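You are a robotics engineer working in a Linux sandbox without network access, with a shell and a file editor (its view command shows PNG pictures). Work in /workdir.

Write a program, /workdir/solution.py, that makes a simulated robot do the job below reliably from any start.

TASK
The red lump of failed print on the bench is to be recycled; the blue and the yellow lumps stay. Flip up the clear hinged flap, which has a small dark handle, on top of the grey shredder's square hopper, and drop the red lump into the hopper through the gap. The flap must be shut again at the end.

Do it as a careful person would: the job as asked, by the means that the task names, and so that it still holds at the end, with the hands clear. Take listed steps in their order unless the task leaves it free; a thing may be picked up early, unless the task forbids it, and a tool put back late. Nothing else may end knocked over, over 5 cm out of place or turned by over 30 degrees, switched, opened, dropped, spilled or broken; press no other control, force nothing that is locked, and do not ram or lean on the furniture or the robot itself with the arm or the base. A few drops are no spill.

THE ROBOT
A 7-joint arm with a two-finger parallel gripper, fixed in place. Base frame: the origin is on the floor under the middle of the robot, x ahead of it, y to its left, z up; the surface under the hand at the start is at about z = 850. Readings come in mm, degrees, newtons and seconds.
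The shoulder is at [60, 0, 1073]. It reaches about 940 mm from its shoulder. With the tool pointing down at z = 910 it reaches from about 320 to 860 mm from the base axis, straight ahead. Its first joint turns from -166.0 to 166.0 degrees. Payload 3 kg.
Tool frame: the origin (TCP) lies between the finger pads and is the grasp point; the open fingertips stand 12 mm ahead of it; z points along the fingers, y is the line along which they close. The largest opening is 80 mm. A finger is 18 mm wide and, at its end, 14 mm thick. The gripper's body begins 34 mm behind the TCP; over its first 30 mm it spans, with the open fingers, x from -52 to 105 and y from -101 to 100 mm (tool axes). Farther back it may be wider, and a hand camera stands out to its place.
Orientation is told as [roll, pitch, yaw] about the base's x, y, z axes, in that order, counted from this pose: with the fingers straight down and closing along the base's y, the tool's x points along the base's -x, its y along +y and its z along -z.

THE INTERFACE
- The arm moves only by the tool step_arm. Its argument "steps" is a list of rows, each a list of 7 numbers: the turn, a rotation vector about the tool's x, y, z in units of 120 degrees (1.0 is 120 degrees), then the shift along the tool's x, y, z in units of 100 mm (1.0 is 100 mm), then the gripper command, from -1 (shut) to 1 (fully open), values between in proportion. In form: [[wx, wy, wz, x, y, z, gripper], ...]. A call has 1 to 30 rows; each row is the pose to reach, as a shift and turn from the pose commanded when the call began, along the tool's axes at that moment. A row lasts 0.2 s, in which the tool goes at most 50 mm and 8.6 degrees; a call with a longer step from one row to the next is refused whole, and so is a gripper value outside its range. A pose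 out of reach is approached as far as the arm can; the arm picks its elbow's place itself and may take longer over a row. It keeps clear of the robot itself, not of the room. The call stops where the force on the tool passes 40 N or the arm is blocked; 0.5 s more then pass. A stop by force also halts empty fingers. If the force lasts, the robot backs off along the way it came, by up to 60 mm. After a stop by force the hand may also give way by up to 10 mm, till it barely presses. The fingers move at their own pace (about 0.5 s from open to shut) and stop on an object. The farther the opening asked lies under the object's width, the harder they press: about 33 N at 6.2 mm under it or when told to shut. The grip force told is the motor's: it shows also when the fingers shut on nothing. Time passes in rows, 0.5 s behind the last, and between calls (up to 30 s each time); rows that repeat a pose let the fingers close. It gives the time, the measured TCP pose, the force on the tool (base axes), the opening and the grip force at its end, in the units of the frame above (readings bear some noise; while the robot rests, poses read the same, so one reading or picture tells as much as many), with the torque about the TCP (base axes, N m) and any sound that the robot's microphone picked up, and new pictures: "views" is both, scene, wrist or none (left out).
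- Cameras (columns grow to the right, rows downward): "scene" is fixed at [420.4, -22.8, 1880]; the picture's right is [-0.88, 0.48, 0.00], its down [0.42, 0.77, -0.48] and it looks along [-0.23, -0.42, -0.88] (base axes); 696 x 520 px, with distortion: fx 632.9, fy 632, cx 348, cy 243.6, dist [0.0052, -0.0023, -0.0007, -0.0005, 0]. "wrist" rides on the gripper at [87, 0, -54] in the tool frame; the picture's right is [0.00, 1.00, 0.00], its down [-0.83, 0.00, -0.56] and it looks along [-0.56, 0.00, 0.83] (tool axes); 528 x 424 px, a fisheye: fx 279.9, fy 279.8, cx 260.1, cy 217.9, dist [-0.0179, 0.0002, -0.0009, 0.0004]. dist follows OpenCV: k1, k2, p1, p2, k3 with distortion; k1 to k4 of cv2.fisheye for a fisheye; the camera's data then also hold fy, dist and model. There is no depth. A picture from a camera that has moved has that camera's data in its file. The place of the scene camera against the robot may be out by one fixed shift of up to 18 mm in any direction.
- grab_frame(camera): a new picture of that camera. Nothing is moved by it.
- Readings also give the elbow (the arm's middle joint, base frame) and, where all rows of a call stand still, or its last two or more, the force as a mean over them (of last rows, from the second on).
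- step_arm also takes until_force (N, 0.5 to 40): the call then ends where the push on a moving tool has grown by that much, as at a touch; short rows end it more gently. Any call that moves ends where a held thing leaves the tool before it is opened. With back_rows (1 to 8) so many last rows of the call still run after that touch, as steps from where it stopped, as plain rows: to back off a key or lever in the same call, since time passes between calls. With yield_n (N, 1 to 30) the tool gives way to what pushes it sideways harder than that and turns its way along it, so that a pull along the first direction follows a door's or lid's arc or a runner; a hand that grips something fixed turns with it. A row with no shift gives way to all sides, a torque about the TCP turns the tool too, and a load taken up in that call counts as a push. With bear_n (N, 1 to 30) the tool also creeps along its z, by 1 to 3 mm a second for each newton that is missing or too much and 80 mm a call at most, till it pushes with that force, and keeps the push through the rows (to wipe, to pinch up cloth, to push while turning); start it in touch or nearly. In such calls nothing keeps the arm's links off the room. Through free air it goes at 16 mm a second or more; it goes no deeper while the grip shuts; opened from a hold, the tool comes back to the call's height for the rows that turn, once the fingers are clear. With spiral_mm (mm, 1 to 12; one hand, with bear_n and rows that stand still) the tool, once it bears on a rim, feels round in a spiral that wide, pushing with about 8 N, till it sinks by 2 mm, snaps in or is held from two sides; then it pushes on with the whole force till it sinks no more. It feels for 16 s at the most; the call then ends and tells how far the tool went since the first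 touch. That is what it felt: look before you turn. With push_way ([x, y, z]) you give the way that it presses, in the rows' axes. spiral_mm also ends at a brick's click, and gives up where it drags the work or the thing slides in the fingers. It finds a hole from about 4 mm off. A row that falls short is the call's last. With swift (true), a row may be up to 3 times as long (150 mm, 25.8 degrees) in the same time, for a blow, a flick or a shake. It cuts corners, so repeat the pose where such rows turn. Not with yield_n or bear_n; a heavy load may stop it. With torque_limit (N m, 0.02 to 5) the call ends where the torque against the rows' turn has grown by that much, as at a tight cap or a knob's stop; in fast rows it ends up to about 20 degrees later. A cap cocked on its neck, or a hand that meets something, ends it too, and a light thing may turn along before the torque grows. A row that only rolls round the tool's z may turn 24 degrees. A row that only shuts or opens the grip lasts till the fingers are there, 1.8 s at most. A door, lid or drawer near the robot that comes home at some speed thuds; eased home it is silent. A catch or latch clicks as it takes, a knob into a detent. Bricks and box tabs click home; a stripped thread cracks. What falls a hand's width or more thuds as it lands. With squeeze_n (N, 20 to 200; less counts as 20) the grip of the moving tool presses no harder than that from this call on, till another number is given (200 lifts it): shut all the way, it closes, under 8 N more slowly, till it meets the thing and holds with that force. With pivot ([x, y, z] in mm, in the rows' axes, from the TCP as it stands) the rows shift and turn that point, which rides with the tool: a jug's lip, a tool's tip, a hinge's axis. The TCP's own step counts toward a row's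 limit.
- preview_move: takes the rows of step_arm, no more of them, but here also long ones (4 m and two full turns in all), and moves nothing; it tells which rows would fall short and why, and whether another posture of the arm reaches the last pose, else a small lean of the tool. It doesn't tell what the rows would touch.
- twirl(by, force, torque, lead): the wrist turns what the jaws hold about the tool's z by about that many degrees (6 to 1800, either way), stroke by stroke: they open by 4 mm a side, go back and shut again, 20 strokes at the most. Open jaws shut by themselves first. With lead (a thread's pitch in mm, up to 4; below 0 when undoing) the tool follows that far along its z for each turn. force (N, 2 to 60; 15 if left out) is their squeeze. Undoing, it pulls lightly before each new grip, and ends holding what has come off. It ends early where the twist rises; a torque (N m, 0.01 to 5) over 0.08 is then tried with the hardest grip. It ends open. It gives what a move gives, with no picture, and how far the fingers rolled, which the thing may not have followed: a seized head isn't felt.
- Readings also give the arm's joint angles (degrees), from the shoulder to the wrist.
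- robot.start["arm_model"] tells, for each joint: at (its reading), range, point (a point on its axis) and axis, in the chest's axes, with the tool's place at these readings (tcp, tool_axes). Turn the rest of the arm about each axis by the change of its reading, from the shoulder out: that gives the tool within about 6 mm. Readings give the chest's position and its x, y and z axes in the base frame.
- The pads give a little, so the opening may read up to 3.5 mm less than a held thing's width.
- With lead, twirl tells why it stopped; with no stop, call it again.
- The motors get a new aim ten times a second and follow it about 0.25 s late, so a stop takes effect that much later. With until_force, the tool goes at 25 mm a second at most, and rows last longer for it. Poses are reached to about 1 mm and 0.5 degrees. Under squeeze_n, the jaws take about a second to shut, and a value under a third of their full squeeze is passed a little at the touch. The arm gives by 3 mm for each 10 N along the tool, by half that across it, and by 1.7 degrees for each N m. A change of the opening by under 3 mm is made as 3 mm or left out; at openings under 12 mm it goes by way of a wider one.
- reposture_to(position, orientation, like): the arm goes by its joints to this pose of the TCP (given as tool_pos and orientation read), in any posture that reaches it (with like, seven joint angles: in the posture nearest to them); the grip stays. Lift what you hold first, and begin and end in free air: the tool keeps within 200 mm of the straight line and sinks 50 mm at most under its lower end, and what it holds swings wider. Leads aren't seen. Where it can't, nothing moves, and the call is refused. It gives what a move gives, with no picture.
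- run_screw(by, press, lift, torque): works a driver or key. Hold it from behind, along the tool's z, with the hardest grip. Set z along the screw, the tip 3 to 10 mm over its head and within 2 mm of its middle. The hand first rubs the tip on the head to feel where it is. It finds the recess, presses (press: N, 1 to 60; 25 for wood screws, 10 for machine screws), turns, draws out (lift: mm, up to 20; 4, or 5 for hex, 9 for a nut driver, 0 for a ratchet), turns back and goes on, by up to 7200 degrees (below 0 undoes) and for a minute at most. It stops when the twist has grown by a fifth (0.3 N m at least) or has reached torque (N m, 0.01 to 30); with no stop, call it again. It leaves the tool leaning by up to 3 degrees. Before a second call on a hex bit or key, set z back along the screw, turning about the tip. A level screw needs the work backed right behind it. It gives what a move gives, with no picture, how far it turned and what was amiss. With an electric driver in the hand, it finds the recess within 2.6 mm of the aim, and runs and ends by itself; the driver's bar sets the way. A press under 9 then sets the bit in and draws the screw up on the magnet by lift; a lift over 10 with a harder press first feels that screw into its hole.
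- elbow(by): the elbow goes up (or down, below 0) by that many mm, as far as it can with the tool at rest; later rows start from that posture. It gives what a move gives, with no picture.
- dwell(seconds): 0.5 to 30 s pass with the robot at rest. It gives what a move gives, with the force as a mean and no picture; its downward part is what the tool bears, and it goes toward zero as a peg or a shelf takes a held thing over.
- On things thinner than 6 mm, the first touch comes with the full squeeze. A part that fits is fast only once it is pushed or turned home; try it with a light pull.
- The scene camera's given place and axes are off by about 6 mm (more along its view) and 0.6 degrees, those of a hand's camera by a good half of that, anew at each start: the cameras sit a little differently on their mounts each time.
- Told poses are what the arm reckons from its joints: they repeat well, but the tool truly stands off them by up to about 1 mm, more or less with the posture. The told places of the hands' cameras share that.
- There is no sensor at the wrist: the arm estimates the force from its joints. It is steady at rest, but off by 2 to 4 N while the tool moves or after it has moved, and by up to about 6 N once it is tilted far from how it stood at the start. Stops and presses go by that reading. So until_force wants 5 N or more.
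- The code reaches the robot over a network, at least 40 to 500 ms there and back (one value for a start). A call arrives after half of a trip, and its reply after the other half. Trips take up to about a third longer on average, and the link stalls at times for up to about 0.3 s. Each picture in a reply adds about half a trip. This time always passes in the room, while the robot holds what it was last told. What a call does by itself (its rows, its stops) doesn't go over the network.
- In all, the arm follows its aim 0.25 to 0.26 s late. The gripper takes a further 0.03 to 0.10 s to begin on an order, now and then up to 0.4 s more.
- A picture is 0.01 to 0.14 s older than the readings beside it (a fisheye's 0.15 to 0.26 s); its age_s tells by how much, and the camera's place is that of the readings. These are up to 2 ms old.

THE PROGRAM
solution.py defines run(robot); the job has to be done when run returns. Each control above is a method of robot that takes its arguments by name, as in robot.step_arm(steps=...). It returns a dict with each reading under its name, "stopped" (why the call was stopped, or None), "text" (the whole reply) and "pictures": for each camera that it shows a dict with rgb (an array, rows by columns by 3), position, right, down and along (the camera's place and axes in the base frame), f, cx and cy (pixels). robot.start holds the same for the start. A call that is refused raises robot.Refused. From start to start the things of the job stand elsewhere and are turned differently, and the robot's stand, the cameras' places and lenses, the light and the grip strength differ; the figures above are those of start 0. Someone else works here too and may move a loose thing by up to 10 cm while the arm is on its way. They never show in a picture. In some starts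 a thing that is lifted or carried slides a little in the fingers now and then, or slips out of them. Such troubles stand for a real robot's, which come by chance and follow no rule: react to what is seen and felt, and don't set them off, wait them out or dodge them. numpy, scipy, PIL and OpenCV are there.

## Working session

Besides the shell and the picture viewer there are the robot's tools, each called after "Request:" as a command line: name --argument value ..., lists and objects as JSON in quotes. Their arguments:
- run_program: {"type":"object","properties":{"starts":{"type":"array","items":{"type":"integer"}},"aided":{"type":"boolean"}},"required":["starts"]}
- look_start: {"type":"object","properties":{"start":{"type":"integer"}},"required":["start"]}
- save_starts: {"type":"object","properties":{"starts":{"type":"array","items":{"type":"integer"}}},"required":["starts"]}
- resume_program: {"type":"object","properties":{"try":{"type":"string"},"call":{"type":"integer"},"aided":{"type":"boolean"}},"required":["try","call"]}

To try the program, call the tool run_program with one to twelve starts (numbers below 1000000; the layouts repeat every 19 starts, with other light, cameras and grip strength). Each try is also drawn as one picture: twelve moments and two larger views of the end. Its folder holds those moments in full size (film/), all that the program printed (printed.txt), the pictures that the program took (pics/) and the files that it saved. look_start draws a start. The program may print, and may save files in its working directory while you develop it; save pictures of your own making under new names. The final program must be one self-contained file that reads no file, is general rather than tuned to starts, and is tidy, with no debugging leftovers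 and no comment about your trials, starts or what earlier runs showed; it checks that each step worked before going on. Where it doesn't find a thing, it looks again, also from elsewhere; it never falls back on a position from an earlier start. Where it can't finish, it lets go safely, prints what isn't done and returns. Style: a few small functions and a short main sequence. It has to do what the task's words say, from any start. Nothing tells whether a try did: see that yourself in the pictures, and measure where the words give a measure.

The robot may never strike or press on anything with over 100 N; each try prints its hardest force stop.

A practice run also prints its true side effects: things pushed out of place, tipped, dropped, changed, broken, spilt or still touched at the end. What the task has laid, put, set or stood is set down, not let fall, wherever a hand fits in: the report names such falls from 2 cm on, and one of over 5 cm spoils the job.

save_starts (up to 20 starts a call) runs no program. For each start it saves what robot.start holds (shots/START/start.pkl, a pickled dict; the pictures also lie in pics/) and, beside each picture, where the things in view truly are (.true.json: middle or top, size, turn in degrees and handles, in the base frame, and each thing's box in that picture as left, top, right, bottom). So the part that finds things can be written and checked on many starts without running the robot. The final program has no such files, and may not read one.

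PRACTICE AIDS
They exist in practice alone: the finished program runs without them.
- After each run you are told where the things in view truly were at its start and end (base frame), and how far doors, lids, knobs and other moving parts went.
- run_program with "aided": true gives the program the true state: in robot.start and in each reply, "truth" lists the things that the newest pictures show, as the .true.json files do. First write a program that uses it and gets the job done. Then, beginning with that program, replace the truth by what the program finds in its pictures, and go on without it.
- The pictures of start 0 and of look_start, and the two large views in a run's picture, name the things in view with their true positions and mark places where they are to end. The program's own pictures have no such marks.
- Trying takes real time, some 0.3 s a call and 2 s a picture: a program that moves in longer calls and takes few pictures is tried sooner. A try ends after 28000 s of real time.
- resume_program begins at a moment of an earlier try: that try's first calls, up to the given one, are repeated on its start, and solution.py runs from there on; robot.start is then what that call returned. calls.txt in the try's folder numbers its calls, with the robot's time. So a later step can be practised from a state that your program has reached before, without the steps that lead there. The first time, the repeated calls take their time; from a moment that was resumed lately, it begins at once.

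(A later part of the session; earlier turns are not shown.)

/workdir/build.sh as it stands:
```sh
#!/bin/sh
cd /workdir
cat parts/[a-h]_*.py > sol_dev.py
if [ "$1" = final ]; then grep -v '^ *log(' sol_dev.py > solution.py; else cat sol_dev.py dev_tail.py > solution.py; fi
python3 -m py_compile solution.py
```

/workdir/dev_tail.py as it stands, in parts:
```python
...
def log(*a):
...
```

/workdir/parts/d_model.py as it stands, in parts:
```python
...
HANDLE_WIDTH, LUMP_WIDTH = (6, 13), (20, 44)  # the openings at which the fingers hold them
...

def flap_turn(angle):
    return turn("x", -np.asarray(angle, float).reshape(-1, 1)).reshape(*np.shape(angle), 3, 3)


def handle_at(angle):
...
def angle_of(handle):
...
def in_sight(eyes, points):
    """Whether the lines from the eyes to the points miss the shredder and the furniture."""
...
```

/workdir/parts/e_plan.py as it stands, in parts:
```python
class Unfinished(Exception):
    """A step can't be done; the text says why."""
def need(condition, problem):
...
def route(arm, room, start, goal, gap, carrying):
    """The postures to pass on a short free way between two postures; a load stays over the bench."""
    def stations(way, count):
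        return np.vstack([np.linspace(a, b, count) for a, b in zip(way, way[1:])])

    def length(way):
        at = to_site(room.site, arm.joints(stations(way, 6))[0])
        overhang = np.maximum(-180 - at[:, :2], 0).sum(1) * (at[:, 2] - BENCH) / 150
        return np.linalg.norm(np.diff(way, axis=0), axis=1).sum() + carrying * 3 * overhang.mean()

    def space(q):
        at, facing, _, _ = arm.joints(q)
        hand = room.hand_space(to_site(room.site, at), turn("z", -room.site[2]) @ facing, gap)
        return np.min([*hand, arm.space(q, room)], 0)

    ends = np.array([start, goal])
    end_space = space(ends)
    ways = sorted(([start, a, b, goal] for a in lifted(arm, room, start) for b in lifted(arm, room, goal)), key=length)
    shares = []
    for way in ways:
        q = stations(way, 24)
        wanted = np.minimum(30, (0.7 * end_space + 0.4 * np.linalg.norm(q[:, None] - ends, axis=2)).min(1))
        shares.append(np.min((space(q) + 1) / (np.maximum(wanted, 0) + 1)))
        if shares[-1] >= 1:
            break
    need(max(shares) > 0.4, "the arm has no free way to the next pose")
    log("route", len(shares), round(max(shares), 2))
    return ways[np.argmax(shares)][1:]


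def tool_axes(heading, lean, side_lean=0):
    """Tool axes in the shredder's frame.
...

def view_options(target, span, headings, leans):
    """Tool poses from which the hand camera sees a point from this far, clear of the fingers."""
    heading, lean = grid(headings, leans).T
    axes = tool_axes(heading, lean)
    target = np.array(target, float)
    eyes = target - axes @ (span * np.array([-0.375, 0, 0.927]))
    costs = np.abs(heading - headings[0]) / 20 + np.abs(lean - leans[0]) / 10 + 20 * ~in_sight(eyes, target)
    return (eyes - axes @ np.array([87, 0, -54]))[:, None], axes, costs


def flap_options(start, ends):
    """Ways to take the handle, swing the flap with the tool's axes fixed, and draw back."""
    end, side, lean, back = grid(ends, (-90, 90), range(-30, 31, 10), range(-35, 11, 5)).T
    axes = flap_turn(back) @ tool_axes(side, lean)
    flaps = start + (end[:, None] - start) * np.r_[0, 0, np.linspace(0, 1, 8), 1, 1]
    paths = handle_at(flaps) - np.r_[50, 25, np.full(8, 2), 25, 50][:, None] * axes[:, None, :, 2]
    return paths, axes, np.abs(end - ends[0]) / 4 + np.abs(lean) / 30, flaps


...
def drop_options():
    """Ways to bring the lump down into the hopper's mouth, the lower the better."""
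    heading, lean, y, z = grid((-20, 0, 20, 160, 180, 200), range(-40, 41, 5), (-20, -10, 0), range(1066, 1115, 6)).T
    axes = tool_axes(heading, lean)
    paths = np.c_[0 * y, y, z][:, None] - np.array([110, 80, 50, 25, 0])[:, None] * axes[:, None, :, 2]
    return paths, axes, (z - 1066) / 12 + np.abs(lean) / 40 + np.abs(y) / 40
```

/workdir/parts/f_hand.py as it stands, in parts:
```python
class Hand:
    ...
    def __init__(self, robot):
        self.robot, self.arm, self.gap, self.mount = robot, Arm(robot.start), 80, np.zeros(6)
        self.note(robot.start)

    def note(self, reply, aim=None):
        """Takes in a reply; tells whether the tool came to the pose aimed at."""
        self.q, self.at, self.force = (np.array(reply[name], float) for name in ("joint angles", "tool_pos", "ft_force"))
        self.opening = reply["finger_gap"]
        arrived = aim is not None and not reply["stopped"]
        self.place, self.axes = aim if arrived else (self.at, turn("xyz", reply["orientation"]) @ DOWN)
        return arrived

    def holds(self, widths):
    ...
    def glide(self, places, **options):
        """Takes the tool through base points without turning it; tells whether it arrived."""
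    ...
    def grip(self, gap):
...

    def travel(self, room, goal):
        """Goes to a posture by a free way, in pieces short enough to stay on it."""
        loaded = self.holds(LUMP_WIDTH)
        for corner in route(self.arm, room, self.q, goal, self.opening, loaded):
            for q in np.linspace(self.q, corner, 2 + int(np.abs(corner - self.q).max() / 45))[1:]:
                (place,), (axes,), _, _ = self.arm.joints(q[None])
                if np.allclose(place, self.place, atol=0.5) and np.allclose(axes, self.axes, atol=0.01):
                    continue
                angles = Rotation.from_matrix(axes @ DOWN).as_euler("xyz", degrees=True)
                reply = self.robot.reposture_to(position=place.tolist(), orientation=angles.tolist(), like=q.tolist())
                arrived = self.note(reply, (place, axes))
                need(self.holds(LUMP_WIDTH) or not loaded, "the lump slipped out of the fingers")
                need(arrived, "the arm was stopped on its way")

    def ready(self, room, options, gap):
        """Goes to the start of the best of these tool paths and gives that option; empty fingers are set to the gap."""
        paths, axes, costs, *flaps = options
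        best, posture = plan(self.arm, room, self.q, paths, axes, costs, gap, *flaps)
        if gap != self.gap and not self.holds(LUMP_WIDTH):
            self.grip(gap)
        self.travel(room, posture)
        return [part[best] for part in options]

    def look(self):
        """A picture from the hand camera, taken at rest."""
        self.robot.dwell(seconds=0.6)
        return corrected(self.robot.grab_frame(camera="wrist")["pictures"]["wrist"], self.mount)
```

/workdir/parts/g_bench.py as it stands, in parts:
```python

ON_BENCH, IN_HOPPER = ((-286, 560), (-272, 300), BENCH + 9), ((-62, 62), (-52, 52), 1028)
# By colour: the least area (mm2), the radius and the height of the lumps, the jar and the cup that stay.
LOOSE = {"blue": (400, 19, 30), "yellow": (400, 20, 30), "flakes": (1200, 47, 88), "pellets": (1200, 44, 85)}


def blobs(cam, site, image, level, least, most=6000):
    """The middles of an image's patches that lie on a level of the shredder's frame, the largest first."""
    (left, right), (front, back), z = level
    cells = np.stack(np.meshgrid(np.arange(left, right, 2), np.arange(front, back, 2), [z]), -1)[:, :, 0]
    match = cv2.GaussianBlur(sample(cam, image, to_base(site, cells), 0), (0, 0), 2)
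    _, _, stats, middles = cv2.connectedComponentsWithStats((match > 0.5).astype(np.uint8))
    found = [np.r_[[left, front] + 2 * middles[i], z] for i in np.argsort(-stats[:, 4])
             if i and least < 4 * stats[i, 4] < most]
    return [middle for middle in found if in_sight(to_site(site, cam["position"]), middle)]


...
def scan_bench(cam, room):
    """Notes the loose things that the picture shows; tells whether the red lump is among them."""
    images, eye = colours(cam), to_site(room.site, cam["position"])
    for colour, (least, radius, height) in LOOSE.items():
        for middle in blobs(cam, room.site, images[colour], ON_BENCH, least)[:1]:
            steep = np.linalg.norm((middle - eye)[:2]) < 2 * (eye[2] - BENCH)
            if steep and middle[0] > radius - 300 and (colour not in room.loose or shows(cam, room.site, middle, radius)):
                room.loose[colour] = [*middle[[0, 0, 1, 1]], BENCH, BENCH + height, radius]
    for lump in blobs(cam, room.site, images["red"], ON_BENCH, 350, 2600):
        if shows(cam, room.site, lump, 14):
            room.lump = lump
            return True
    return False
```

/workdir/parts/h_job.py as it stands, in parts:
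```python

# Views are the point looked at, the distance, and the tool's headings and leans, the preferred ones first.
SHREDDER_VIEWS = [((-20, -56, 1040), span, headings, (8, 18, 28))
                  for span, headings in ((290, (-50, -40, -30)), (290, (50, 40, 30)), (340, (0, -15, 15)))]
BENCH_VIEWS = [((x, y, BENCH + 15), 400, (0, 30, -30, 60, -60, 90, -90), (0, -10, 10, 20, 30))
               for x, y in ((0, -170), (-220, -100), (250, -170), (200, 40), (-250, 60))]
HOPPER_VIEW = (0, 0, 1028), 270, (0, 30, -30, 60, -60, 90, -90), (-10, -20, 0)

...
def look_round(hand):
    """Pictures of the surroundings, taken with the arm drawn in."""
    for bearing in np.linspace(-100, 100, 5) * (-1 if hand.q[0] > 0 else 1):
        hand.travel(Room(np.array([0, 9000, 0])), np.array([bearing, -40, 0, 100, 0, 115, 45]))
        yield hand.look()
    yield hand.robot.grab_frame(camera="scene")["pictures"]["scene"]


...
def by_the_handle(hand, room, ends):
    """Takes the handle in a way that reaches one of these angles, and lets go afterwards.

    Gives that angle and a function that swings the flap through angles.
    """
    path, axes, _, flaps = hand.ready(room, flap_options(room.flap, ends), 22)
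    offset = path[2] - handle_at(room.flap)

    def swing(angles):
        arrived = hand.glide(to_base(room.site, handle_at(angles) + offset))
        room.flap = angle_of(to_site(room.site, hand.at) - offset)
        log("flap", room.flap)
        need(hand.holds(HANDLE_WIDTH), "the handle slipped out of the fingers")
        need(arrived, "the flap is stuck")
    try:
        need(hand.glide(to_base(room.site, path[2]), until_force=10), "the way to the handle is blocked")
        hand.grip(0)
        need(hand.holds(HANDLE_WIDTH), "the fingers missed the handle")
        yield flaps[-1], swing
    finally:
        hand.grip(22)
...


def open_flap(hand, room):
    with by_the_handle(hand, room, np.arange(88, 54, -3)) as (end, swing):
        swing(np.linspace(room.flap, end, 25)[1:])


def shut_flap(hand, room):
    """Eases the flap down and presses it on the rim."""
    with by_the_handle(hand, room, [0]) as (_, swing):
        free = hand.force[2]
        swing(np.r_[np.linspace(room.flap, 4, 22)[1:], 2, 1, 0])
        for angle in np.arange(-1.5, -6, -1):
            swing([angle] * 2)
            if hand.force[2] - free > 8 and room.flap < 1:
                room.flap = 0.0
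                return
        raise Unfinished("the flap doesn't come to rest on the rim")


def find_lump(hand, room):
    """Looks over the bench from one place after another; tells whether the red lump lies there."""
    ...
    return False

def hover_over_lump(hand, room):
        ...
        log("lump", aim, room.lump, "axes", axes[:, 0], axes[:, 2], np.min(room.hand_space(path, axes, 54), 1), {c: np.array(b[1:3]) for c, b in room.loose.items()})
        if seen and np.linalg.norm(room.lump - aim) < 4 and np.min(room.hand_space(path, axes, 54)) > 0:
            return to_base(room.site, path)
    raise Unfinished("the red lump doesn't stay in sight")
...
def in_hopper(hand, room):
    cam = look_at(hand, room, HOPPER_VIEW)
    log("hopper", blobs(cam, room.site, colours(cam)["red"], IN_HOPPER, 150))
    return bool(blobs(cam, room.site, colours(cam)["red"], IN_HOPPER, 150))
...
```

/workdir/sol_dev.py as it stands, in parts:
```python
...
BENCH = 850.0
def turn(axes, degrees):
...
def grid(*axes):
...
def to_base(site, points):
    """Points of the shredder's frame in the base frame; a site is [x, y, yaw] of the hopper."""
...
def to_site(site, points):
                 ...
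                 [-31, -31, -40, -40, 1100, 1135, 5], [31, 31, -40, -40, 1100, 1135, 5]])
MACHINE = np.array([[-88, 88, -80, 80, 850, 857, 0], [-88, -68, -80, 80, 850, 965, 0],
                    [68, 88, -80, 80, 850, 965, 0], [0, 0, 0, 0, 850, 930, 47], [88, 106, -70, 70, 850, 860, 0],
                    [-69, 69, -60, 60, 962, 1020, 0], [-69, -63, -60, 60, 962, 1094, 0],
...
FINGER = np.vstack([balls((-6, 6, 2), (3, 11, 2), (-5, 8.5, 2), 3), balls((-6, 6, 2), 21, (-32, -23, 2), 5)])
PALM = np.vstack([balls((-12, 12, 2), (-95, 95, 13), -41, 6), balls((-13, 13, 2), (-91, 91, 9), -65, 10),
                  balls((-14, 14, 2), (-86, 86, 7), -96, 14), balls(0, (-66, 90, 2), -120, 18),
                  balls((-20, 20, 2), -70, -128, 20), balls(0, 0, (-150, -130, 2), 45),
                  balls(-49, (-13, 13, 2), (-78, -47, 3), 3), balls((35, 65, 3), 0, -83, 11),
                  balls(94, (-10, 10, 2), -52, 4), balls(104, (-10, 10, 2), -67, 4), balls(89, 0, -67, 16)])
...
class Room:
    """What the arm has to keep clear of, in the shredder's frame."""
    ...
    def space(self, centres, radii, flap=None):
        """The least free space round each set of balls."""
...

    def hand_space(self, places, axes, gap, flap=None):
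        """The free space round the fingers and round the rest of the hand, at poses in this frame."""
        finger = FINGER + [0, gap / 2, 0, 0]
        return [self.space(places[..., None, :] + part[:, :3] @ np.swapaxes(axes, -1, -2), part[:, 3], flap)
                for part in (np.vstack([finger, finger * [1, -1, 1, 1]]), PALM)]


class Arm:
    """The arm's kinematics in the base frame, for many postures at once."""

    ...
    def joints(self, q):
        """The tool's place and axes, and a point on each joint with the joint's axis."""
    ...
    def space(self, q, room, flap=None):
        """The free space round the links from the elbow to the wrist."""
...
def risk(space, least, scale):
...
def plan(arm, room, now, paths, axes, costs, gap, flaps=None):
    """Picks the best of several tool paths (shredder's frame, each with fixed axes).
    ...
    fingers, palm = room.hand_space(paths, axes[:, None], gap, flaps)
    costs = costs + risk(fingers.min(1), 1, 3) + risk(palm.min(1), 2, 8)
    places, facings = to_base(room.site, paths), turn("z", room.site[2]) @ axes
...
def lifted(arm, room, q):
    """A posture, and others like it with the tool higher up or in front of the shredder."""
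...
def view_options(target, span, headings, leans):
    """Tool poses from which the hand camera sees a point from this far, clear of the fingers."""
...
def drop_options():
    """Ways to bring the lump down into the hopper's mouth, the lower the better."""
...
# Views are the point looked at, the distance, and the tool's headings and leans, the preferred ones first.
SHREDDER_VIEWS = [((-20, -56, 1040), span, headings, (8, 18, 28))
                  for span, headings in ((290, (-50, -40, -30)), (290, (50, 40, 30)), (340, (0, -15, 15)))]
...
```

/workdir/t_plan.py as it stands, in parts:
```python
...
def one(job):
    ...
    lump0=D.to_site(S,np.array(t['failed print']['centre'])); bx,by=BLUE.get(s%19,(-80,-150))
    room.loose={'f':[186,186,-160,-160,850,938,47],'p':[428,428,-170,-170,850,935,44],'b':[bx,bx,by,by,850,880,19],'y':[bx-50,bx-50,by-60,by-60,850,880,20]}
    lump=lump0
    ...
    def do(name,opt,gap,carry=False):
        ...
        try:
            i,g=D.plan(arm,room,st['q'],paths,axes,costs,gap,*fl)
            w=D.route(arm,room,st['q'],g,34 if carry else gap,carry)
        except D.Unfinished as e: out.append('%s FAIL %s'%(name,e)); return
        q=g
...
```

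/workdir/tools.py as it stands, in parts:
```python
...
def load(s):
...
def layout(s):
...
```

```bash
cd /workdir && python3 - <<'EOF'
s=open('parts/d_model.py').read()
a=s.index("    def hand_space"); b=s.index("class Arm")
s=s[:a]+'''    def hand_space(self, places, axes, gap, flap=None):
        """The free space round the fingers, which may come down to the bench, and round the rest of the hand."""
        finger = FINGER + [0, gap / 2, 0, 0]
        parts = (np.vstack([finger, finger * [1, -1, 1, 1]]), [-np.inf, -np.inf, BENCH + 22]), (PALM, -np.inf)
        return [self.space(np.maximum(places[..., None, :] + part[:, :3] @ np.swapaxes(axes, -1, -2), floor), part[:, 3], flap)
                for part, floor in parts]


'''+s[b:]
s=s.replace("[[-88, 88, -80, 80, 850, 857, 0]","[[-88, 88, -80, 80, 850, 870, 0]").replace("[88, 106, -70, 70, 850, 860, 0]","[88, 106, -70, 70, 850, 872, 0]")
open('parts/d_model.py','w').write(s)
s=open('parts/h_job.py').read()
s=s.replace("(-20, -56, 1040)","(-20, -64, 1040)")
open('parts/h_job.py','w').write(s)
s=open('parts/e_plan.py').read()
s=s.replace("risk(fingers.min(1), 1, 3)","risk(fingers.min(1), 1, 4)")
open('parts/e_plan.py','w').write(s)
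EOF
./build.sh; cat > t_dbg.py <<'EOF'
from tools import *
import sol_dev as D
D.log=print
np.set_printoptions(suppress=True,precision=0,linewidth=200)
s=5; d,t=load(s); S=layout(s); arm=D.Arm(d); room=D.Room(S); room.flap=64
q=np.array([66,24,36,58,-20,96,49.])
p,a,c=D.drop_options(); i,q=D.plan(arm,room,q,p,a,c,48); print(q)
p,a,c=D.view_options(*D.HOPPER_VIEW); i,g=D.plan(arm,room,q,p,a,c,80); print(g,p[i],a[i].round(2)*100,c[i],room.hand_space(p[i],a[i],80),arm.space(g[None],room))
print(D.to_site(S,arm.joints(np.array(D.lifted(arm,room,g)))[0]))
print(D.to_site(S,arm.joints(np.array(D.lifted(arm,room,q)))[0]))
for k in range(len(p)): print(p[k],c[k].round(1),np.array(room.hand_space(p[k],a[k],80)).ravel())
EOF
python3 t_dbg.py
```

```text
[ 81.  18.   7.  84. -17.  65.  48.]
[100.  31. -42.  63.  39.  86. 108.] [[  54.    0. 1217.]] [[-94.   0. -34.]
 [  0. 100.   0.]
 [ 34.   0. -94.]] 5.5 [array([6.]), array([29.])] [100.]
[[  54.    0. 1217.]
 [  54.    0. 1217.]]
[[   0.  -58. 1181.]
 [   0.  -58. 1300.]
 [   0.  -58. 1181.]
 [   0. -160. 1300.]
 [   0. -160. 1181.]
 [   0. -220. 1300.]
 [   0. -220. 1181.]]
[[   0.   20. 1224.]] 0.0 [ 0. 42.]
[[   0.   54. 1217.]] 1.0 [ 4. 40.]
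[[  -0.  -14. 1224.]] 1.0 [ 8. 43.]
[[ -10.   17. 1224.]] 1.5 [-3. 38.]
[[ -27.   47. 1217.]] 2.5 [-1. 36.]
[[   7.  -12. 1224.]] 2.5 [-3. 42.]
[[  10.   17. 1224.]] 1.5 [-3. 38.]
[[  27.   47. 1217.]] 2.5 [-1. 36.]
[[  -7.  -12. 1224.]] 2.5 [-3. 42.]
[[ -17.   10. 1224.]] 3.0 [-3. 38.]
[[ -47.   27. 1217.]] 4.0 [ 5. 29.]
[[  12.   -7. 1224.]] 4.0 [ 2. 42.]
[[  17.   10. 1224.]] 3.0 [-3. 38.]
[[  47.   27. 1217.]] 4.0 [ 5. 29.]
[[ -12.   -7. 1224.]] 4.0 [ 2. 42.]
[[ -20.    0. 1224.]] 4.5 [-1. 39.]
[[ -54.    0. 1217.]] 5.5 [ 6. 29.]
[[  14.   -0. 1224.]] 5.5 [-1. 42.]
[[  20.    0. 1224.]] 4.5 [-1. 39.]
[[  54.    0. 1217.]] 5.5 [ 6. 29.]
[[ -14.    0. 1224.]] 5.5 [-1. 42.]
```

```bash
cd /workdir && python3 - <<'EOF'
s=open('parts/h_job.py').read()
s=s.replace("HOPPER_VIEW = (0, 0, 1028), 270, (0, 30, -30, 60, -60, 90, -90), (-10, -20, 0)","HOPPER_VIEW = (0, -40, 1030), 290, (0, 30, -30, 60, -60, 90, -90), (-20, -15, -10)")
open('parts/h_job.py','w').write(s)
s=open('parts/e_plan.py').read()
s=s.replace("    costs = costs + risk(fingers.min(1), 1, 4) + risk(palm.min(1), 2, 8)\n","    costs = costs + risk(fingers.min(1), 1, 4) + risk(palm.min(1), 2, 8) + 2 * risk(np.minimum(fingers, palm)[:, 0], 4, 12)\n")
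s=s.replace("np.abs(heading - headings[0]) / 20","np.abs(heading - headings[0]) / 30")
open('parts/e_plan.py','w').write(s)
EOF
./build.sh; export OMP_NUM_THREADS=1 OPENBLAS_NUM_THREADS=1; time python3 t_plan.py 0 1 2 3 > plan_out.txt; head -19 plan_out.txt; echo; tail -n +20 plan_out.txt | grep -E 'FAIL|route|HIDDEN|[0-9]s' 
```

```text
0 [-261. -163.] flap 79 | grasp [100.  -0.  -0.] [19. 29.] shy0 | drop [ -0.  -0. -20.] [15. 18.] z1084
1 [  43. -192.] flap 79 | grasp [140.  -0.  -0.] [19. 26.] shy0 | drop [ -0.  -0. -20.] [15. 18.] z1084
2 [  92. -207.] flap 79 | grasp [ 90. -30.   0.] [19. 18.] shy0 | drop [ -0.  -0. -20.] [15. 18.] z1084
3 [ 282. -196.] flap 70 | grasp [70.  9. -3.] [19. 14.] shy0 | drop [ -0.  -0. -20.] [15. 18.] z1084
4 [ 283. -195.] flap 79 | grasp [-60.  17.  10.] [19. 16.] shy0 | drop [ -0.  -0. -20.] [15. 18.] z1084
5 [ -83. -104.] flap 61 | grasp [ -0.  -0. -32.] [11.  4.] shy0 | drop [ -0.  -0. -25.] [15. 16.] z1084 | hop FAIL the arm has no free way to the next pose | g-hop FAIL the arm has no free way to the next pose | bench4 HIDDEN
6 [  79. -174.] flap 79 | grasp [120. -26. -14.] [19. 18.] shy0 | drop [ -0.  -0. -20.] [15. 18.] z1084
7 [  84. -173.] flap 79 | grasp [140. -19. -23.] [19. 22.] shy0 | drop [ -0.  -0. -20.] [15. 18.] z1084 | bench4 HIDDEN
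8 [  50. -175.] flap 79 | grasp [130. -15. -13.] [19. 29.] shy0 | drop [ -0.  -0. -20.] [15. 18.] z1084
9 [ -51. -243.] flap 79 | grasp [50. -8.  6.] [19. 49.] shy0 | drop [ -0.  -0. -20.] [15. 18.] z1084
10 [ 116. -222.] flap 76 | grasp [100. -29.  -5.] [19. 17.] shy0 | drop [ -0.  -0. -25.] [15. 16.] z1084
11 [  63. -154.] flap 79 | grasp [130. -23. -19.] [19. 28.] shy0 | drop [ -0.  -0. -20.] [15. 18.] z1084
12 [-255.  -86.] flap 61 | grasp [-30.  -7. -13.] [19. 21.] shy0 | drop [ -0.  -0. -25.] [15. 16.] z1084
13 [  41. -253.] flap 79 | grasp [ 60. -17.  10.] [19. 41.] shy0 | drop [ -0.  -0. -20.] [15. 18.] z1084
14 [-145. -151.] flap 79 | grasp [ 10.   3. -15.] [19. 28.] shy0 | drop [ -0.  -0. -20.] [15. 18.] z1084
15 [  20. -102.] flap 79 | grasp [ -0.  -0. -15.] [11. 13.] shy0 | drop [ -0.  -0. -20.] [15. 18.] z1084
16 [-210. -130.] flap 64 | grasp [-10.  -3. -20.] [19. 19.] shy0 | drop [ -0.  -0. -25.] [15. 15.] z1084
17 [ 172. -237.] flap 79 | grasp [-10.  -6. -34.] [19. 16.] shy0 | drop [ 20.   8. -23.] [13. 16.] z1084
18 [ 270. -187.] flap 79 | grasp [70. 23. -8.] [19. 14.] shy0 | drop [ -0.  -0. -20.] [15. 18.] z1084

5 [-107. -200.] flap 61 | grasp [40. -0. -0.] [19. 38.] shy0 | drop [ -0.  -0. -25.] [15. 16.] z1084 | hop FAIL the arm has no free way to the next pose | g-hop FAIL the arm has no free way to the next pose
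4 [ 212. -245.] flap 79 | grasp FAIL the hand has no room or no reach there | drop [ -0.  -0. -20.] [15. 18.] z1084
5 [ -37. -101.] flap 61 | grasp [ -0.  -0. -20.] [ 9. 15.] shy0 | drop [ -0.  -0. -25.] [15. 16.] z1084 | hop FAIL the arm has no free way to the next pose | g-hop FAIL the arm has no free way to the next pose
6 [ 119. -140.] flap 79 | grasp FAIL the hand has no room or no reach there | drop [ -0.  -0. -20.] [15. 18.] z1084
8 [ 122. -145.] flap 79 | grasp FAIL the hand has no room or no reach there | drop [ -0.  -0. -20.] [15. 18.] z1084
5 [ -60. -179.] flap 61 | grasp [30. -0. -0.] [19. 38.] shy0 | drop [ -0.  -0. -25.] [15. 16.] z1084 | hop FAIL the arm has no free way to the next pose | g-hop FAIL the arm has no free way to the next pose
6 [125. -96.] flap 79 | grasp FAIL the hand has no room or no reach there | drop [ -0.  -0. -20.] [15. 18.] z1084
real	4m27.744s
user	8m29.212s
sys	0m13.563s
```

```bash
cd /workdir && sed -i 's/room.flap=64/room.flap=61/' t_dbg.py && cat >> t_dbg.py <<'EOF'
w=np.linspace(q,g,12); at,f,_,_=arm.joints(w); print(np.c_[D.to_site(S,at),np.array(room.hand_space(D.to_site(S,at),D.turn('z',-S[2])@f,80)).T,arm.space(w,room)])
EOF
python3 t_dbg.py
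```

```text
[ 80.  14.   9.  90. -22.  59.  52.]
[117.  40. -71.  61.  52.  97. 107.] [[  35.  -40. 1243.]] [[-97.   0. -26.]
 [  0. 100.   0.]
 [ 26.   0. -97.]] 3.5 [array([16.]), array([59.])] [72.]
[[  35.  -40. 1243.]
 [  35.  -40. 1243.]
 [  35. -160. 1243.]
 [  35. -160. 1300.]]
[[   0.  -66. 1184.]
 [   0.  -66. 1300.]
 [   0.  -66. 1184.]
 [   0. -160. 1300.]
 [   0. -160. 1184.]
 [  -0. -220. 1300.]
 [   0. -220. 1184.]]
[[   0.   13. 1239.]] 0.0 [16. 54.]
[[   0.   -5. 1243.]] 0.5 [16. 60.]
[[   0.  -24. 1245.]] 21.0 [27. 63.]
[[ -27.    6. 1239.]] 1.0 [15. 53.]
[[ -17.  -10. 1243.]] 1.5 [19. 59.]
[[  -8.  -26. 1245.]] 2.0 [18. 63.]
[[  27.    6. 1239.]] 1.0 [15. 53.]
[[  17.  -10. 1243.]] 1.5 [19. 59.]
[[   8.  -26. 1245.]] 2.0 [18. 63.]
[[ -46.  -13. 1239.]] 2.0 [16. 53.]
[[ -30.  -23. 1243.]] 2.5 [20. 59.]
[[ -14.  -32. 1245.]] 3.0 [19. 63.]
[[  46.  -13. 1239.]] 2.0 [16. 53.]
[[  30.  -23. 1243.]] 2.5 [20. 59.]
[[  14.  -32. 1245.]] 3.0 [19. 63.]
[[ -53.  -40. 1239.]] 3.0 [12. 53.]
[[ -35.  -40. 1243.]] 3.5 [16. 59.]
[[ -16.  -40. 1245.]] 4.0 [18. 63.]
[[  53.  -40. 1239.]] 3.0 [12. 53.]
[[  35.  -40. 1243.]] 3.5 [16. 59.]
[[  16.  -40. 1245.]] 4.0 [18. 63.]
[[   0.  -66. 1184.   61.   50.   76.]
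 [  23.  -48. 1167.   35.   18.   78.]
 [  44.  -34. 1153.   15.   -6.   80.]
 [  60.  -24. 1144.   -0.  -10.   81.]
 [  73.  -16. 1140.   -5.  -10.   73.]
 [  82.  -10. 1141.   -3.   -8.   71.]
 [  86.   -7. 1146.   -3.   -9.   76.]
 [  86.   -7. 1157.   -3.   -6.   84.]
 [  80.   -9. 1173.   -1.   -4.   83.]
 [  70.  -15. 1193.    5.   15.   80.]
 [  55.  -25. 1217.    8.   34.   77.]
 [  35.  -40. 1243.   16.   59.   72.]]
```

```bash
cd /workdir && python3 - <<'EOF'
s=open('parts/h_job.py').read()
s=s.replace("HOPPER_VIEW = (0, -40, 1030), 290, (0, 30, -30, 60, -60, 90, -90), (-20, -15, -10)","HOPPER_VIEW = (0, -20, 1030), (300, 330, 270), (0, 30, -30, 60, -60, 90, -90), (-20, -15, -10, -5, 0)")
s=s.replace("((-20, -64, 1040), span, headings","((-20, -64, 1040), [span], headings").replace("BENCH + 15), 400,","BENCH + 15), (400, 340, 460),").replace("the distance, and the tool's","the distances, and the tool's")
s=s.replace("        hand.travel(Room(np.array([0, 9000, 0])), np.array([bearing, -40, 0, 100, 0, 115, 45]))","        hand.travel([np.array([bearing, -40, 0, 100, 0, 115, 45])])")
open('parts/h_job.py','w').write(s)
s=open('parts/e_plan.py').read()
a=s.index("def view_options"); b=s.index("def flap_options")
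s=s[:a]+'''def view_options(target, spans, headings, leans):
    """Tool poses from which the hand camera sees a point from so far off, clear of the fingers."""
    choices, target = grid(spans, headings, leans), np.array(target, float)
    span, heading, lean = choices.T
    axes = tool_axes(heading, lean)
    eyes = target - span[:, None] * (axes @ [-0.375, 0, 0.927])
    costs = np.abs(choices - choices[0]) @ [1 / 60, 1 / 30, 1 / 10] + 20 * ~in_sight(eyes, target)
    return (eyes - axes @ CAMERA)[:, None], axes, costs


'''+s[b:]
s=s.replace("(z - 1066) / 12","(z - 1066) / 4")
s=s.replace('''    """The postures to pass on a short free way between two postures; a load stays over the bench."""''','''    """The postures to pass on a short free way between two postures, or None; a load stays over the bench."""''')
s=s.replace('''    need(max(shares) > 0.4, "the arm has no free way to the next pose")
    log("route", len(shares), round(max(shares), 2))
    return ways[np.argmax(shares)][1:]
''','''    log("route", len(shares), round(max(shares), 2))
    return ways[np.argmax(shares)][1:] if max(shares) > 0.5 else None
''')
open('parts/e_plan.py','w').write(s)
s=open('parts/d_model.py').read()
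s=s.replace("def flap_turn","CAMERA = np.array([87, 0, -54])\n\n\ndef flap_turn").replace("16)])\n\n\nCAMERA","16)])\nCAMERA")
open('parts/d_model.py','w').write(s)
s=open('parts/f_hand.py').read()
s=s.replace('''    def travel(self, room, goal):
        """Goes to a posture by a free way, in pieces short enough to stay on it."""
        loaded = self.holds(LUMP_WIDTH)
        for corner in route(self.arm, room, self.q, goal, self.opening, loaded):
''','''    def travel(self, postures):
        """Goes through postures, in pieces short enough to keep to the way between them."""
        loaded = self.holds(LUMP_WIDTH)
        for corner in postures:
''')
a=s.index("        paths, axes, costs, *flaps = options"); b=s.index("    def look")
s=s[:a]+'''        paths, axes, costs, *flaps = options
        loaded = self.holds(LUMP_WIDTH)
        for _ in range(6):
            best, posture = plan(self.arm, room, self.q, paths, axes, costs, gap, *flaps)
            way = route(self.arm, room, self.q, posture, gap, loaded)
            if way:
                if gap != self.gap and not loaded:
                    self.grip(gap)
                self.travel(way)
                return [part[best] for part in options]
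            costs[best] = np.inf
        raise Unfinished("the arm has no free way there")

'''+s[b:]
s=s.replace('''        self.opening = reply["finger_gap"]
''','''        self.opening, self.heard = reply["finger_gap"], self.heard + str(reply.get("heard", ""))
''').replace('''self.robot, self.arm, self.gap, self.mount = robot, Arm(robot.start), 80, np.zeros(6)''','''self.robot, self.arm, self.gap, self.mount, self.heard = robot, Arm(robot.start), 80, np.zeros(6), ""''')
open('parts/f_hand.py','w').write(s)

s=open('parts/h_job.py').read()
a=s.index("    def swing(angles)"); b=s.index("    try:\n        need(hand.glide")
s=s[:a]+'''    def swing(angles):
        arrived = hand.glide(to_base(room.site, handle_at(angles) + offset))
        room.flap = angle_of(to_site(room.site, hand.at) - offset)
        log("flap", room.flap)
        need(hand.holds(HANDLE_WIDTH), "the handle slipped out of the fingers")
        return arrived
'''+s[b:]
a=s.index("def open_flap"); b=s.index("def find_lump")
s=s[:a]+'''def open_flap(hand, room):
    with by_the_handle(hand, room, np.arange(88, 54, -3)) as (end, swing):
        need(swing(np.linspace(room.flap, end, 25)[1:]), "the flap is stuck")


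def shut_flap(hand, room):
    """Eases the flap down and presses on, a little at a time, until its catch clicks."""
    with by_the_handle(hand, room, [0]) as (_, swing):
        need(swing(np.linspace(room.flap, 6, 22)[1:]), "the flap is stuck")
        hand.heard = ""
        for angles in [[4, 2, 1, 0], *np.arange(-1.0, -9, -1)[:, None]]:
            if not swing(angles) or "click" in hand.heard:
                break
        need(room.flap < (1.5 if "click" in hand.heard else 0.3), "its catch doesn't take")
        room.flap = 0.0


'''+s[b:]
s=s.replace('''        if seen and np.linalg.norm(room.lump - aim) < 4 and np.min(room.hand_space(path, axes, 54)) > 0:
''','''        if seen and np.all(np.abs((room.lump - aim) @ axes)[:2] < [8, 4]) and np.min(room.hand_space(path, axes, 54)) > 0:
''')
open('parts/h_job.py','w').write(s)

s=open('parts/g_bench.py').read()
s=s.replace('''ON_BENCH, IN_HOPPER = ((-286, 560), (-272, 300), BENCH + 9), ((-62, 62), (-52, 52), 1028)
# By colour: the least area (mm2), the radius and the height of the lumps, the jar and the cup that stay.
LOOSE = {"blue": (400, 19, 30), "yellow": (400, 20, 30), "flakes": (1200, 47, 88), "pellets": (1200, 44, 85)}
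''','''BENCH_TOP, HOPPER_FLOOR = ((-286, 560), (-272, 300)), ((-62, 62), (-52, 52))
# The lumps, the jar and the cup that stay: the least area (mm2) and the level of the colour, the radius and the height.
LOOSE = {"blue": (400, 9, 19, 30), "yellow": (400, 9, 20, 30), "flakes": (1200, 3, 44, 87), "pellets": (1200, 5, 42, 85)}
''')
s=s.replace("def blobs(cam, site, image, level, least, most=6000):","def blobs(cam, site, image, area, z, least, most=6000):").replace("(left, right), (front, back), z = level","(left, right), (front, back) = area")
s=s.replace("for colour, (least, radius, height) in","for colour, (least, level, radius, height) in").replace("images[colour], ON_BENCH, least)","images[colour], BENCH_TOP, BENCH + level, least)").replace('images["red"], ON_BENCH, 350','images["red"], BENCH_TOP, BENCH + 9, 350')
open('parts/g_bench.py','w').write(s)
s=open('parts/h_job.py').read().replace("IN_HOPPER, 150","HOPPER_FLOOR, 1030, 120")
open('parts/h_job.py','w').write(s)

s=open('t_plan.py').read()
s=s.replace('''            i,g=D.plan(arm,room,st['q'],paths,axes,costs,gap,*fl)
            w=D.route(arm,room,st['q'],g,34 if carry else gap,carry)
''','''            for k in range(6):
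                i,g=D.plan(arm,room,st['q'],paths,axes,costs,gap,*fl)
                w=D.route(arm,room,st['q'],g,gap,carry)
                if w: break
                costs[i]=np.inf; out.append(name+' REROUTE')
            D.need(w,'no route')
''').replace("850,938,47]","850,937,44]").replace("[186,186,-160","[189,189,-160").replace("850,935,44]","850,935,42]")
open('t_plan.py','w').write(s)
EOF
./build.sh; export OMP_NUM_THREADS=1 OPENBLAS_NUM_THREADS=1; time python3 t_plan.py 0 > plan_out.txt; cat plan_out.txt
```

```text
0 [-261. -163.] flap 79 | grasp [100.  -0.  -0.] [19. 29.] shy0 | drop [ -0.  -0. -10.] [13.  4.] z1066
1 [  43. -192.] flap 79 | grasp [140.  -0.  -0.] [19. 26.] shy0 | drop [ -0.  -0. -10.] [13.  4.] z1066
2 [  92. -207.] flap 79 | grasp [ 90. -30.   0.] [19. 21.] shy0 | drop [ -0.  -0. -10.] [13.  4.] z1066
3 [ 282. -196.] flap 70 | grasp [70. 14. -5.] [19. 18.] shy0 | drop [ -0.  -0. -20.] [13.  6.] z1072
4 [ 283. -195.] flap 79 | grasp [-60.  17.  10.] [19. 16.] shy0 | drop [ -0.  -0. -10.] [13.  4.] z1066
5 [ -83. -104.] flap 61 | grasp [ -0.  -0. -32.] [11.  4.] shy0 | drop [ -0.  -0. -20.] [13.  6.] z1072 | g-hop REROUTE | g-hop REROUTE | g-hop REROUTE
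6 [  79. -174.] flap 79 | grasp [120. -26. -14.] [19. 22.] shy0 | drop [ -0.  -0. -10.] [13.  4.] z1066
7 [  84. -173.] flap 79 | grasp [140.  -6.  -8.] [19. 14.] shy0 | drop [ -0.  -0. -10.] [13.  4.] z1066 | bench4 HIDDEN
8 [  50. -175.] flap 79 | grasp [130. -15. -13.] [19. 35.] shy0 | drop [ -0.  -0. -10.] [13.  4.] z1066
9 [ -51. -243.] flap 79 | grasp [50. -8.  6.] [19. 49.] shy0 | drop [ -0.  -0. -10.] [13.  4.] z1066
10 [ 116. -222.] flap 76 | grasp [-50. -15. -13.] [19. 20.] shy0 | drop [ -0.  -0. -15.] [13.  8.] z1072
11 [  63. -154.] flap 79 | grasp [130. -23. -19.] [19. 28.] shy0 | drop [ -0.  -0. -10.] [13.  4.] z1066
12 [-255.  -86.] flap 61 | grasp [-30.  -7. -13.] [19. 21.] shy0 | drop [ -0.  -0. -20.] [13.  6.] z1072
13 [  41. -253.] flap 79 | grasp [ 60. -17.  10.] [19. 41.] shy0 | drop [ -0.  -0. -10.] [13.  4.] z1066
14 [-145. -151.] flap 79 | grasp [ 10.   3. -15.] [19. 28.] shy0 | drop [ -0.  -0. -10.] [13.  4.] z1066
15 [  20. -102.] flap 79 | grasp [ -0.  -0. -15.] [11. 13.] shy0 | drop [ -0.  -0. -10.] [13.  4.] z1066
16 [-210. -130.] flap 64 | grasp [-10.  -3. -20.] [19. 19.] shy0 | drop [ -0.  -0. -20.] [13.  6.] z1072
17 [ 172. -237.] flap 79 | grasp [-10.  -6. -34.] [19. 19.] shy0 | drop [ -0.  -0. -15.] [13.  8.] z1072
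18 [ 270. -187.] flap 79 | grasp [70. 23. -8.] [19. 15.] shy0 | drop [ -0.  -0. -10.] [13.  4.] z1066
real	1m17.612s
user	2m25.570s
sys	0m3.660s
```

```bash
cd /workdir && ls && cat build.sh && wc -l parts/* && cat parts/a_*.py parts/b_*.py parts/c_*.py
```

```text
__pycache__
base_exp.py
build.sh
cal.pkl
cal2.pkl
dev_tail.py
exp_survey.py
kin_test.py
parts
pics
plan_out.txt
runs
shots
sol_dev.py
solution.py
start0
t_avg.py
t_cal.py
t_coarse.py
t_col.py
t_dbg.py
t_edges.py
t_plan.py
t_scan.py
t_scan2.py
tools.py
#!/bin/sh
cd /workdir
cat parts/[a-h]_*.py > sol_dev.py
if [ "$1" = final ]; then grep -v '^ *log(' sol_dev.py > solution.py; else cat sol_dev.py dev_tail.py > solution.py; fi
python3 -m py_compile solution.py
   69 parts/a_geom.py
   41 parts/b_find.py
   51 parts/c_fit.py
  124 parts/d_model.py
  131 parts/e_plan.py
   64 parts/f_hand.py
   36 parts/g_bench.py
  172 parts/h_job.py
  688 total
import itertools
from contextlib import contextmanager, suppress

import cv2
import numpy as np
from scipy.ndimage import map_coordinates
from scipy.optimize import least_squares
from scipy.spatial.transform import Rotation

DOWN = np.diag([-1.0, 1.0, -1.0])  # the tool's axes at orientation [0, 0, 0]
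BENCH = 850.0


def turn(axes, degrees):
    return Rotation.from_euler(axes, degrees, degrees=True).as_matrix()


def grid(*axes):
    return np.array(list(itertools.product(*axes)), float)


def to_base(site, points):
    """Points of the shredder's frame in the base frame; a site is [x, y, yaw] of the hopper."""
    site, points = np.asarray(site, float)[..., None, :], np.atleast_2d(points)
    c, s = np.cos(np.radians(site[..., 2])), np.sin(np.radians(site[..., 2]))
    x, y, z = np.moveaxis(points, -1, 0)
    return np.stack(np.broadcast_arrays(site[..., 0] + c * x - s * y, site[..., 1] + s * x + c * y, z), -1)


def to_site(site, points):
    return (points - np.array([site[0], site[1], 0])) @ turn("z", site[2])


def project(cam, points):
    """Pixels of base points, and whether they are in the picture and clear of the fingers."""
    x, y, z = np.moveaxis((points - cam["position"]) @ np.array([cam["right"], cam["down"], cam["along"]]).T, -1, 0)
    k, off = np.r_[cam.get("dist", []), np.zeros(5)], np.hypot(x, y) + 1e-9
    seen = z > 0.45 * off
    if cam.get("model") == "fisheye":
        angle = np.arctan2(off, z)
        scale = angle * np.polyval([*k[3::-1], 1], angle ** 2) / off
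        seen &= (y < np.where(np.abs(x) < 0.2 * z, 0.6, 0.26) * z) & (angle < 1.02)
    else:
        z = np.maximum(z, 1)
        scale = np.polyval([k[4], k[1], k[0], 1], (off / z) ** 2) / z
    u, v = cam["cx"] + cam["f"] * scale * x, cam["cy"] + cam.get("fy", cam["f"]) * scale * y
    height, width = cam["rgb"].shape[:2]
    return np.stack([u, v], -1), seen & (u > 1) & (v > 1) & (u < width - 2) & (v < height - 2)


def sample(cam, image, points, unseen=np.nan):
    """The values of a one-channel image where the camera sees these base points."""
    pixels, seen = project(cam, points)
    return np.where(seen, map_coordinates(image, [pixels[..., 1], pixels[..., 0]], order=1), unseen)


def colours(cam):
    """For each colour that matters, an image of how well the pixels match it (0 to 1)."""
    r, g, b = np.moveaxis(np.log(cv2.GaussianBlur(cam["rgb"].astype(np.float32), (0, 0), 1) + 6), -1, 0)
    over = lambda value, level, width: np.clip(0.5 + (value - level) / width, 0, 1)
    warm = over(r - b, 0.42, 0.25)
    return {"wood": warm * over(r, 3.6, 0.4) * over(0.6, r - g, 0.2) * over(0.85, g - b, 0.2),
            "grey": (1 - warm) * over(g, 3.5, 0.3) * over(4.8, g, 0.4),
            "dark": over(3.85, r, 0.5) * over(0.6, r - b, 0.3),
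            "red": over(r - g, 0.6, 0.2) * over(0.17, g - b, 0.1),
            "flakes": over(r - g, 0.6, 0.2) * over(g - b, 0.17, 0.1),
            "pellets": (1 - warm) * over(g, 3.3, 0.3) * over(r - b, -0.1, 0.1),
            "blue": over(b - r, 0.3, 0.3),
            "yellow": over(g - b, 0.85, 0.3) * over(0.4, r - g, 0.2)}


def patch(xs, ys, zs):
    return grid(*(np.linspace(*a) if np.ndim(a) else [a] for a in (xs, ys, zs)))


LOOKS = [("dark", patch((-45, 45, 3), (-35, 35, 3), 1090)),         # hopper
         ("grey", patch((-182, -112, 2), (-62, 62, 4), 1070)),      # drive housing
         ("dark", patch((-170, -124, 2), (110, 230, 3), 1020)),     # motor
         ("wood", patch((-220, 120, 6), (-230, -130, 2), BENCH)),   # bench in front
         ("wood", patch((140, 260, 2), (-60, 200, 4), BENCH)),      # bench to the right
         ("wood", patch((-40, 80, 3), (200, 280, 2), BENCH))]       # bench behind


def likeness(cams, sites):
    """How much the pictures look like the shredder standing at each of the sites (0 to 1)."""
    total, count = np.zeros((2, len(LOOKS), len(sites)))
    for cam in cams:
        images = colours(cam)
        for i, (colour, points) in enumerate(LOOKS):
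            values = sample(cam, images[colour], to_base(sites, points))
            total[i] += np.nansum(values, 1)
            count[i] += np.isfinite(values).sum(1)
    return np.average((total + 1.2) / (count + 3), 0, [2, 2, 1, 1, 1, 1])


def best_site(cams, sites):
    scores = likeness(cams, sites)
    weights = np.exp((scores - scores.max()) / 0.005)
    near = np.abs(sites - sites[scores.argmax()]).max(1) < 40
    return np.average(sites[near], 0, weights[near]), scores.max()


def spot_shredder(cams):
    """A rough site of the shredder anywhere in reach, and how good the match is."""
    spots = patch((-900, 900, 91), (-900, 900, 91), 1090)
    spots = spots[np.abs(np.hypot(*spots.T[:2]) - 620) < 320]
    dark = np.max([sample(cam, colours(cam)["dark"], spots, 0) for cam in cams], 0) > 0.3
    sites = (spots[dark, None] * [1, 1, 0] + grid([0], [0], range(0, 360, 10))).reshape(-1, 3)
    site, _ = best_site(cams, sites)
    return best_site(cams, site + patch((-32, 32, 17), (-32, 32, 17), (-12, 12, 13)))


X, Y, Z = np.eye(3)
# Points along the shredder's edges, and the side on which each edge is brighter.
EDGES = [(patch((-34, 34, 8), -59.6, 1072.8), -Z), (patch((-34, 34, 8), -61.4, 1055.9), Z),            # yellow label
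         (patch(-40.7, -60.7, (1058, 1068, 4)), X), (patch(40.5, -60.7, (1058, 1068, 4)), -X),
         (patch(-64.3, (-40, 40, 8), 1093.4), -X), (patch(64, (-40, 40, 8), 1093.4), X),               # rim
         (patch((-50, 50, 8), 55.7, 1090.3), Y), (patch((-50, 50, 8), -60.2, 1092.4), Z),
         (patch(-104.8, -80.5, (1025, 1041, 4)), X),                                                   # display
         (patch((-80, 80, 10), -77.8, 852.9), -Y), (patch(84.3, -80, (865, 950, 6)), X)]               # foot


def corrected(cam, mount):
    """The picture with its camera shifted (mm) and turned (degrees) in its own axes."""
    axes = np.array([cam["right"], cam["down"], cam["along"]])
    right, down, along = turn("xyz", mount[3:]).T @ axes
    return {**cam, "position": cam["position"] + mount[:3] @ axes, "right": right, "down": down, "along": along}


def find_edges(cam, site, reach):
    """Points of the shredder's edges, the pixels where the picture shows them, and their normals there."""
    points = np.vstack([p for p, _ in EDGES])
    ahead = points + np.vstack([[(p[1] - p[0]) / 10] * len(p) for p, _ in EDGES])
    bright = points + np.vstack([[side] * len(p) for p, side in EDGES])
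    (pixels, seen), (ahead, _), (bright, _) = (project(cam, to_base(site, p)) for p in (points, ahead, bright))
    normals = (ahead - pixels)[:, ::-1] * [1, -1]
    normals /= np.linalg.norm(normals, axis=1, keepdims=True)
    normals *= np.sign(np.sum(normals * (bright - pixels), 1, keepdims=True))
    steps = np.arange(-reach, reach + 0.1, 0.25)
    lines = pixels[:, None] + steps[:, None] * normals[:, None]
    image = np.sqrt(cv2.GaussianBlur(cam["rgb"][..., 0].astype(np.float32), (0, 0), 0.8) + 4)
    value = lambda at: map_coordinates(image, [at[..., 1], at[..., 0]], order=1, mode="nearest")
    slopes = value(lines + normals[:, None]) - value(lines - normals[:, None])
    best = (slopes * (1 - 0.3 * (steps / reach) ** 2)).argmax(1)
    keep = seen & (slopes.max(1) > 0.7) & (np.abs(steps[best]) < reach)
    return points[keep], lines[np.arange(len(best)), best][keep], normals[keep]


def fit_shredder(cams, site):
    """Fits the site and the hand camera's mount to the edges; also gives the share of edges that agree."""
    guess = np.r_[site, np.zeros(6)]
    for reach in (16, 12, 8, 6, 4, 3, 3):
        found = [find_edges(corrected(cam, guess[3:]), guess[:3], reach) for cam in cams]

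        def misses(p):
            off = np.concatenate([np.sum((project(corrected(cam, p[3:]), to_base(p[:3], points))[0] - pixels) * normals, 1)
                                  for cam, (points, pixels, normals) in zip(cams, found)]) * 3 / reach
            return np.r_[np.sign(off) * np.sqrt(np.log1p(off ** 2)), p[3:] / [3, 3, 3, 0.3, 0.3, 0.3]]
        fit = least_squares(misses, guess, x_scale="jac")
        guess = fit.x
    return guess[:3], guess[3:], np.sum(np.abs(fit.fun[:-6]) < 0.9) / (len(cams) * sum(len(p) for p, _ in EDGES))
```

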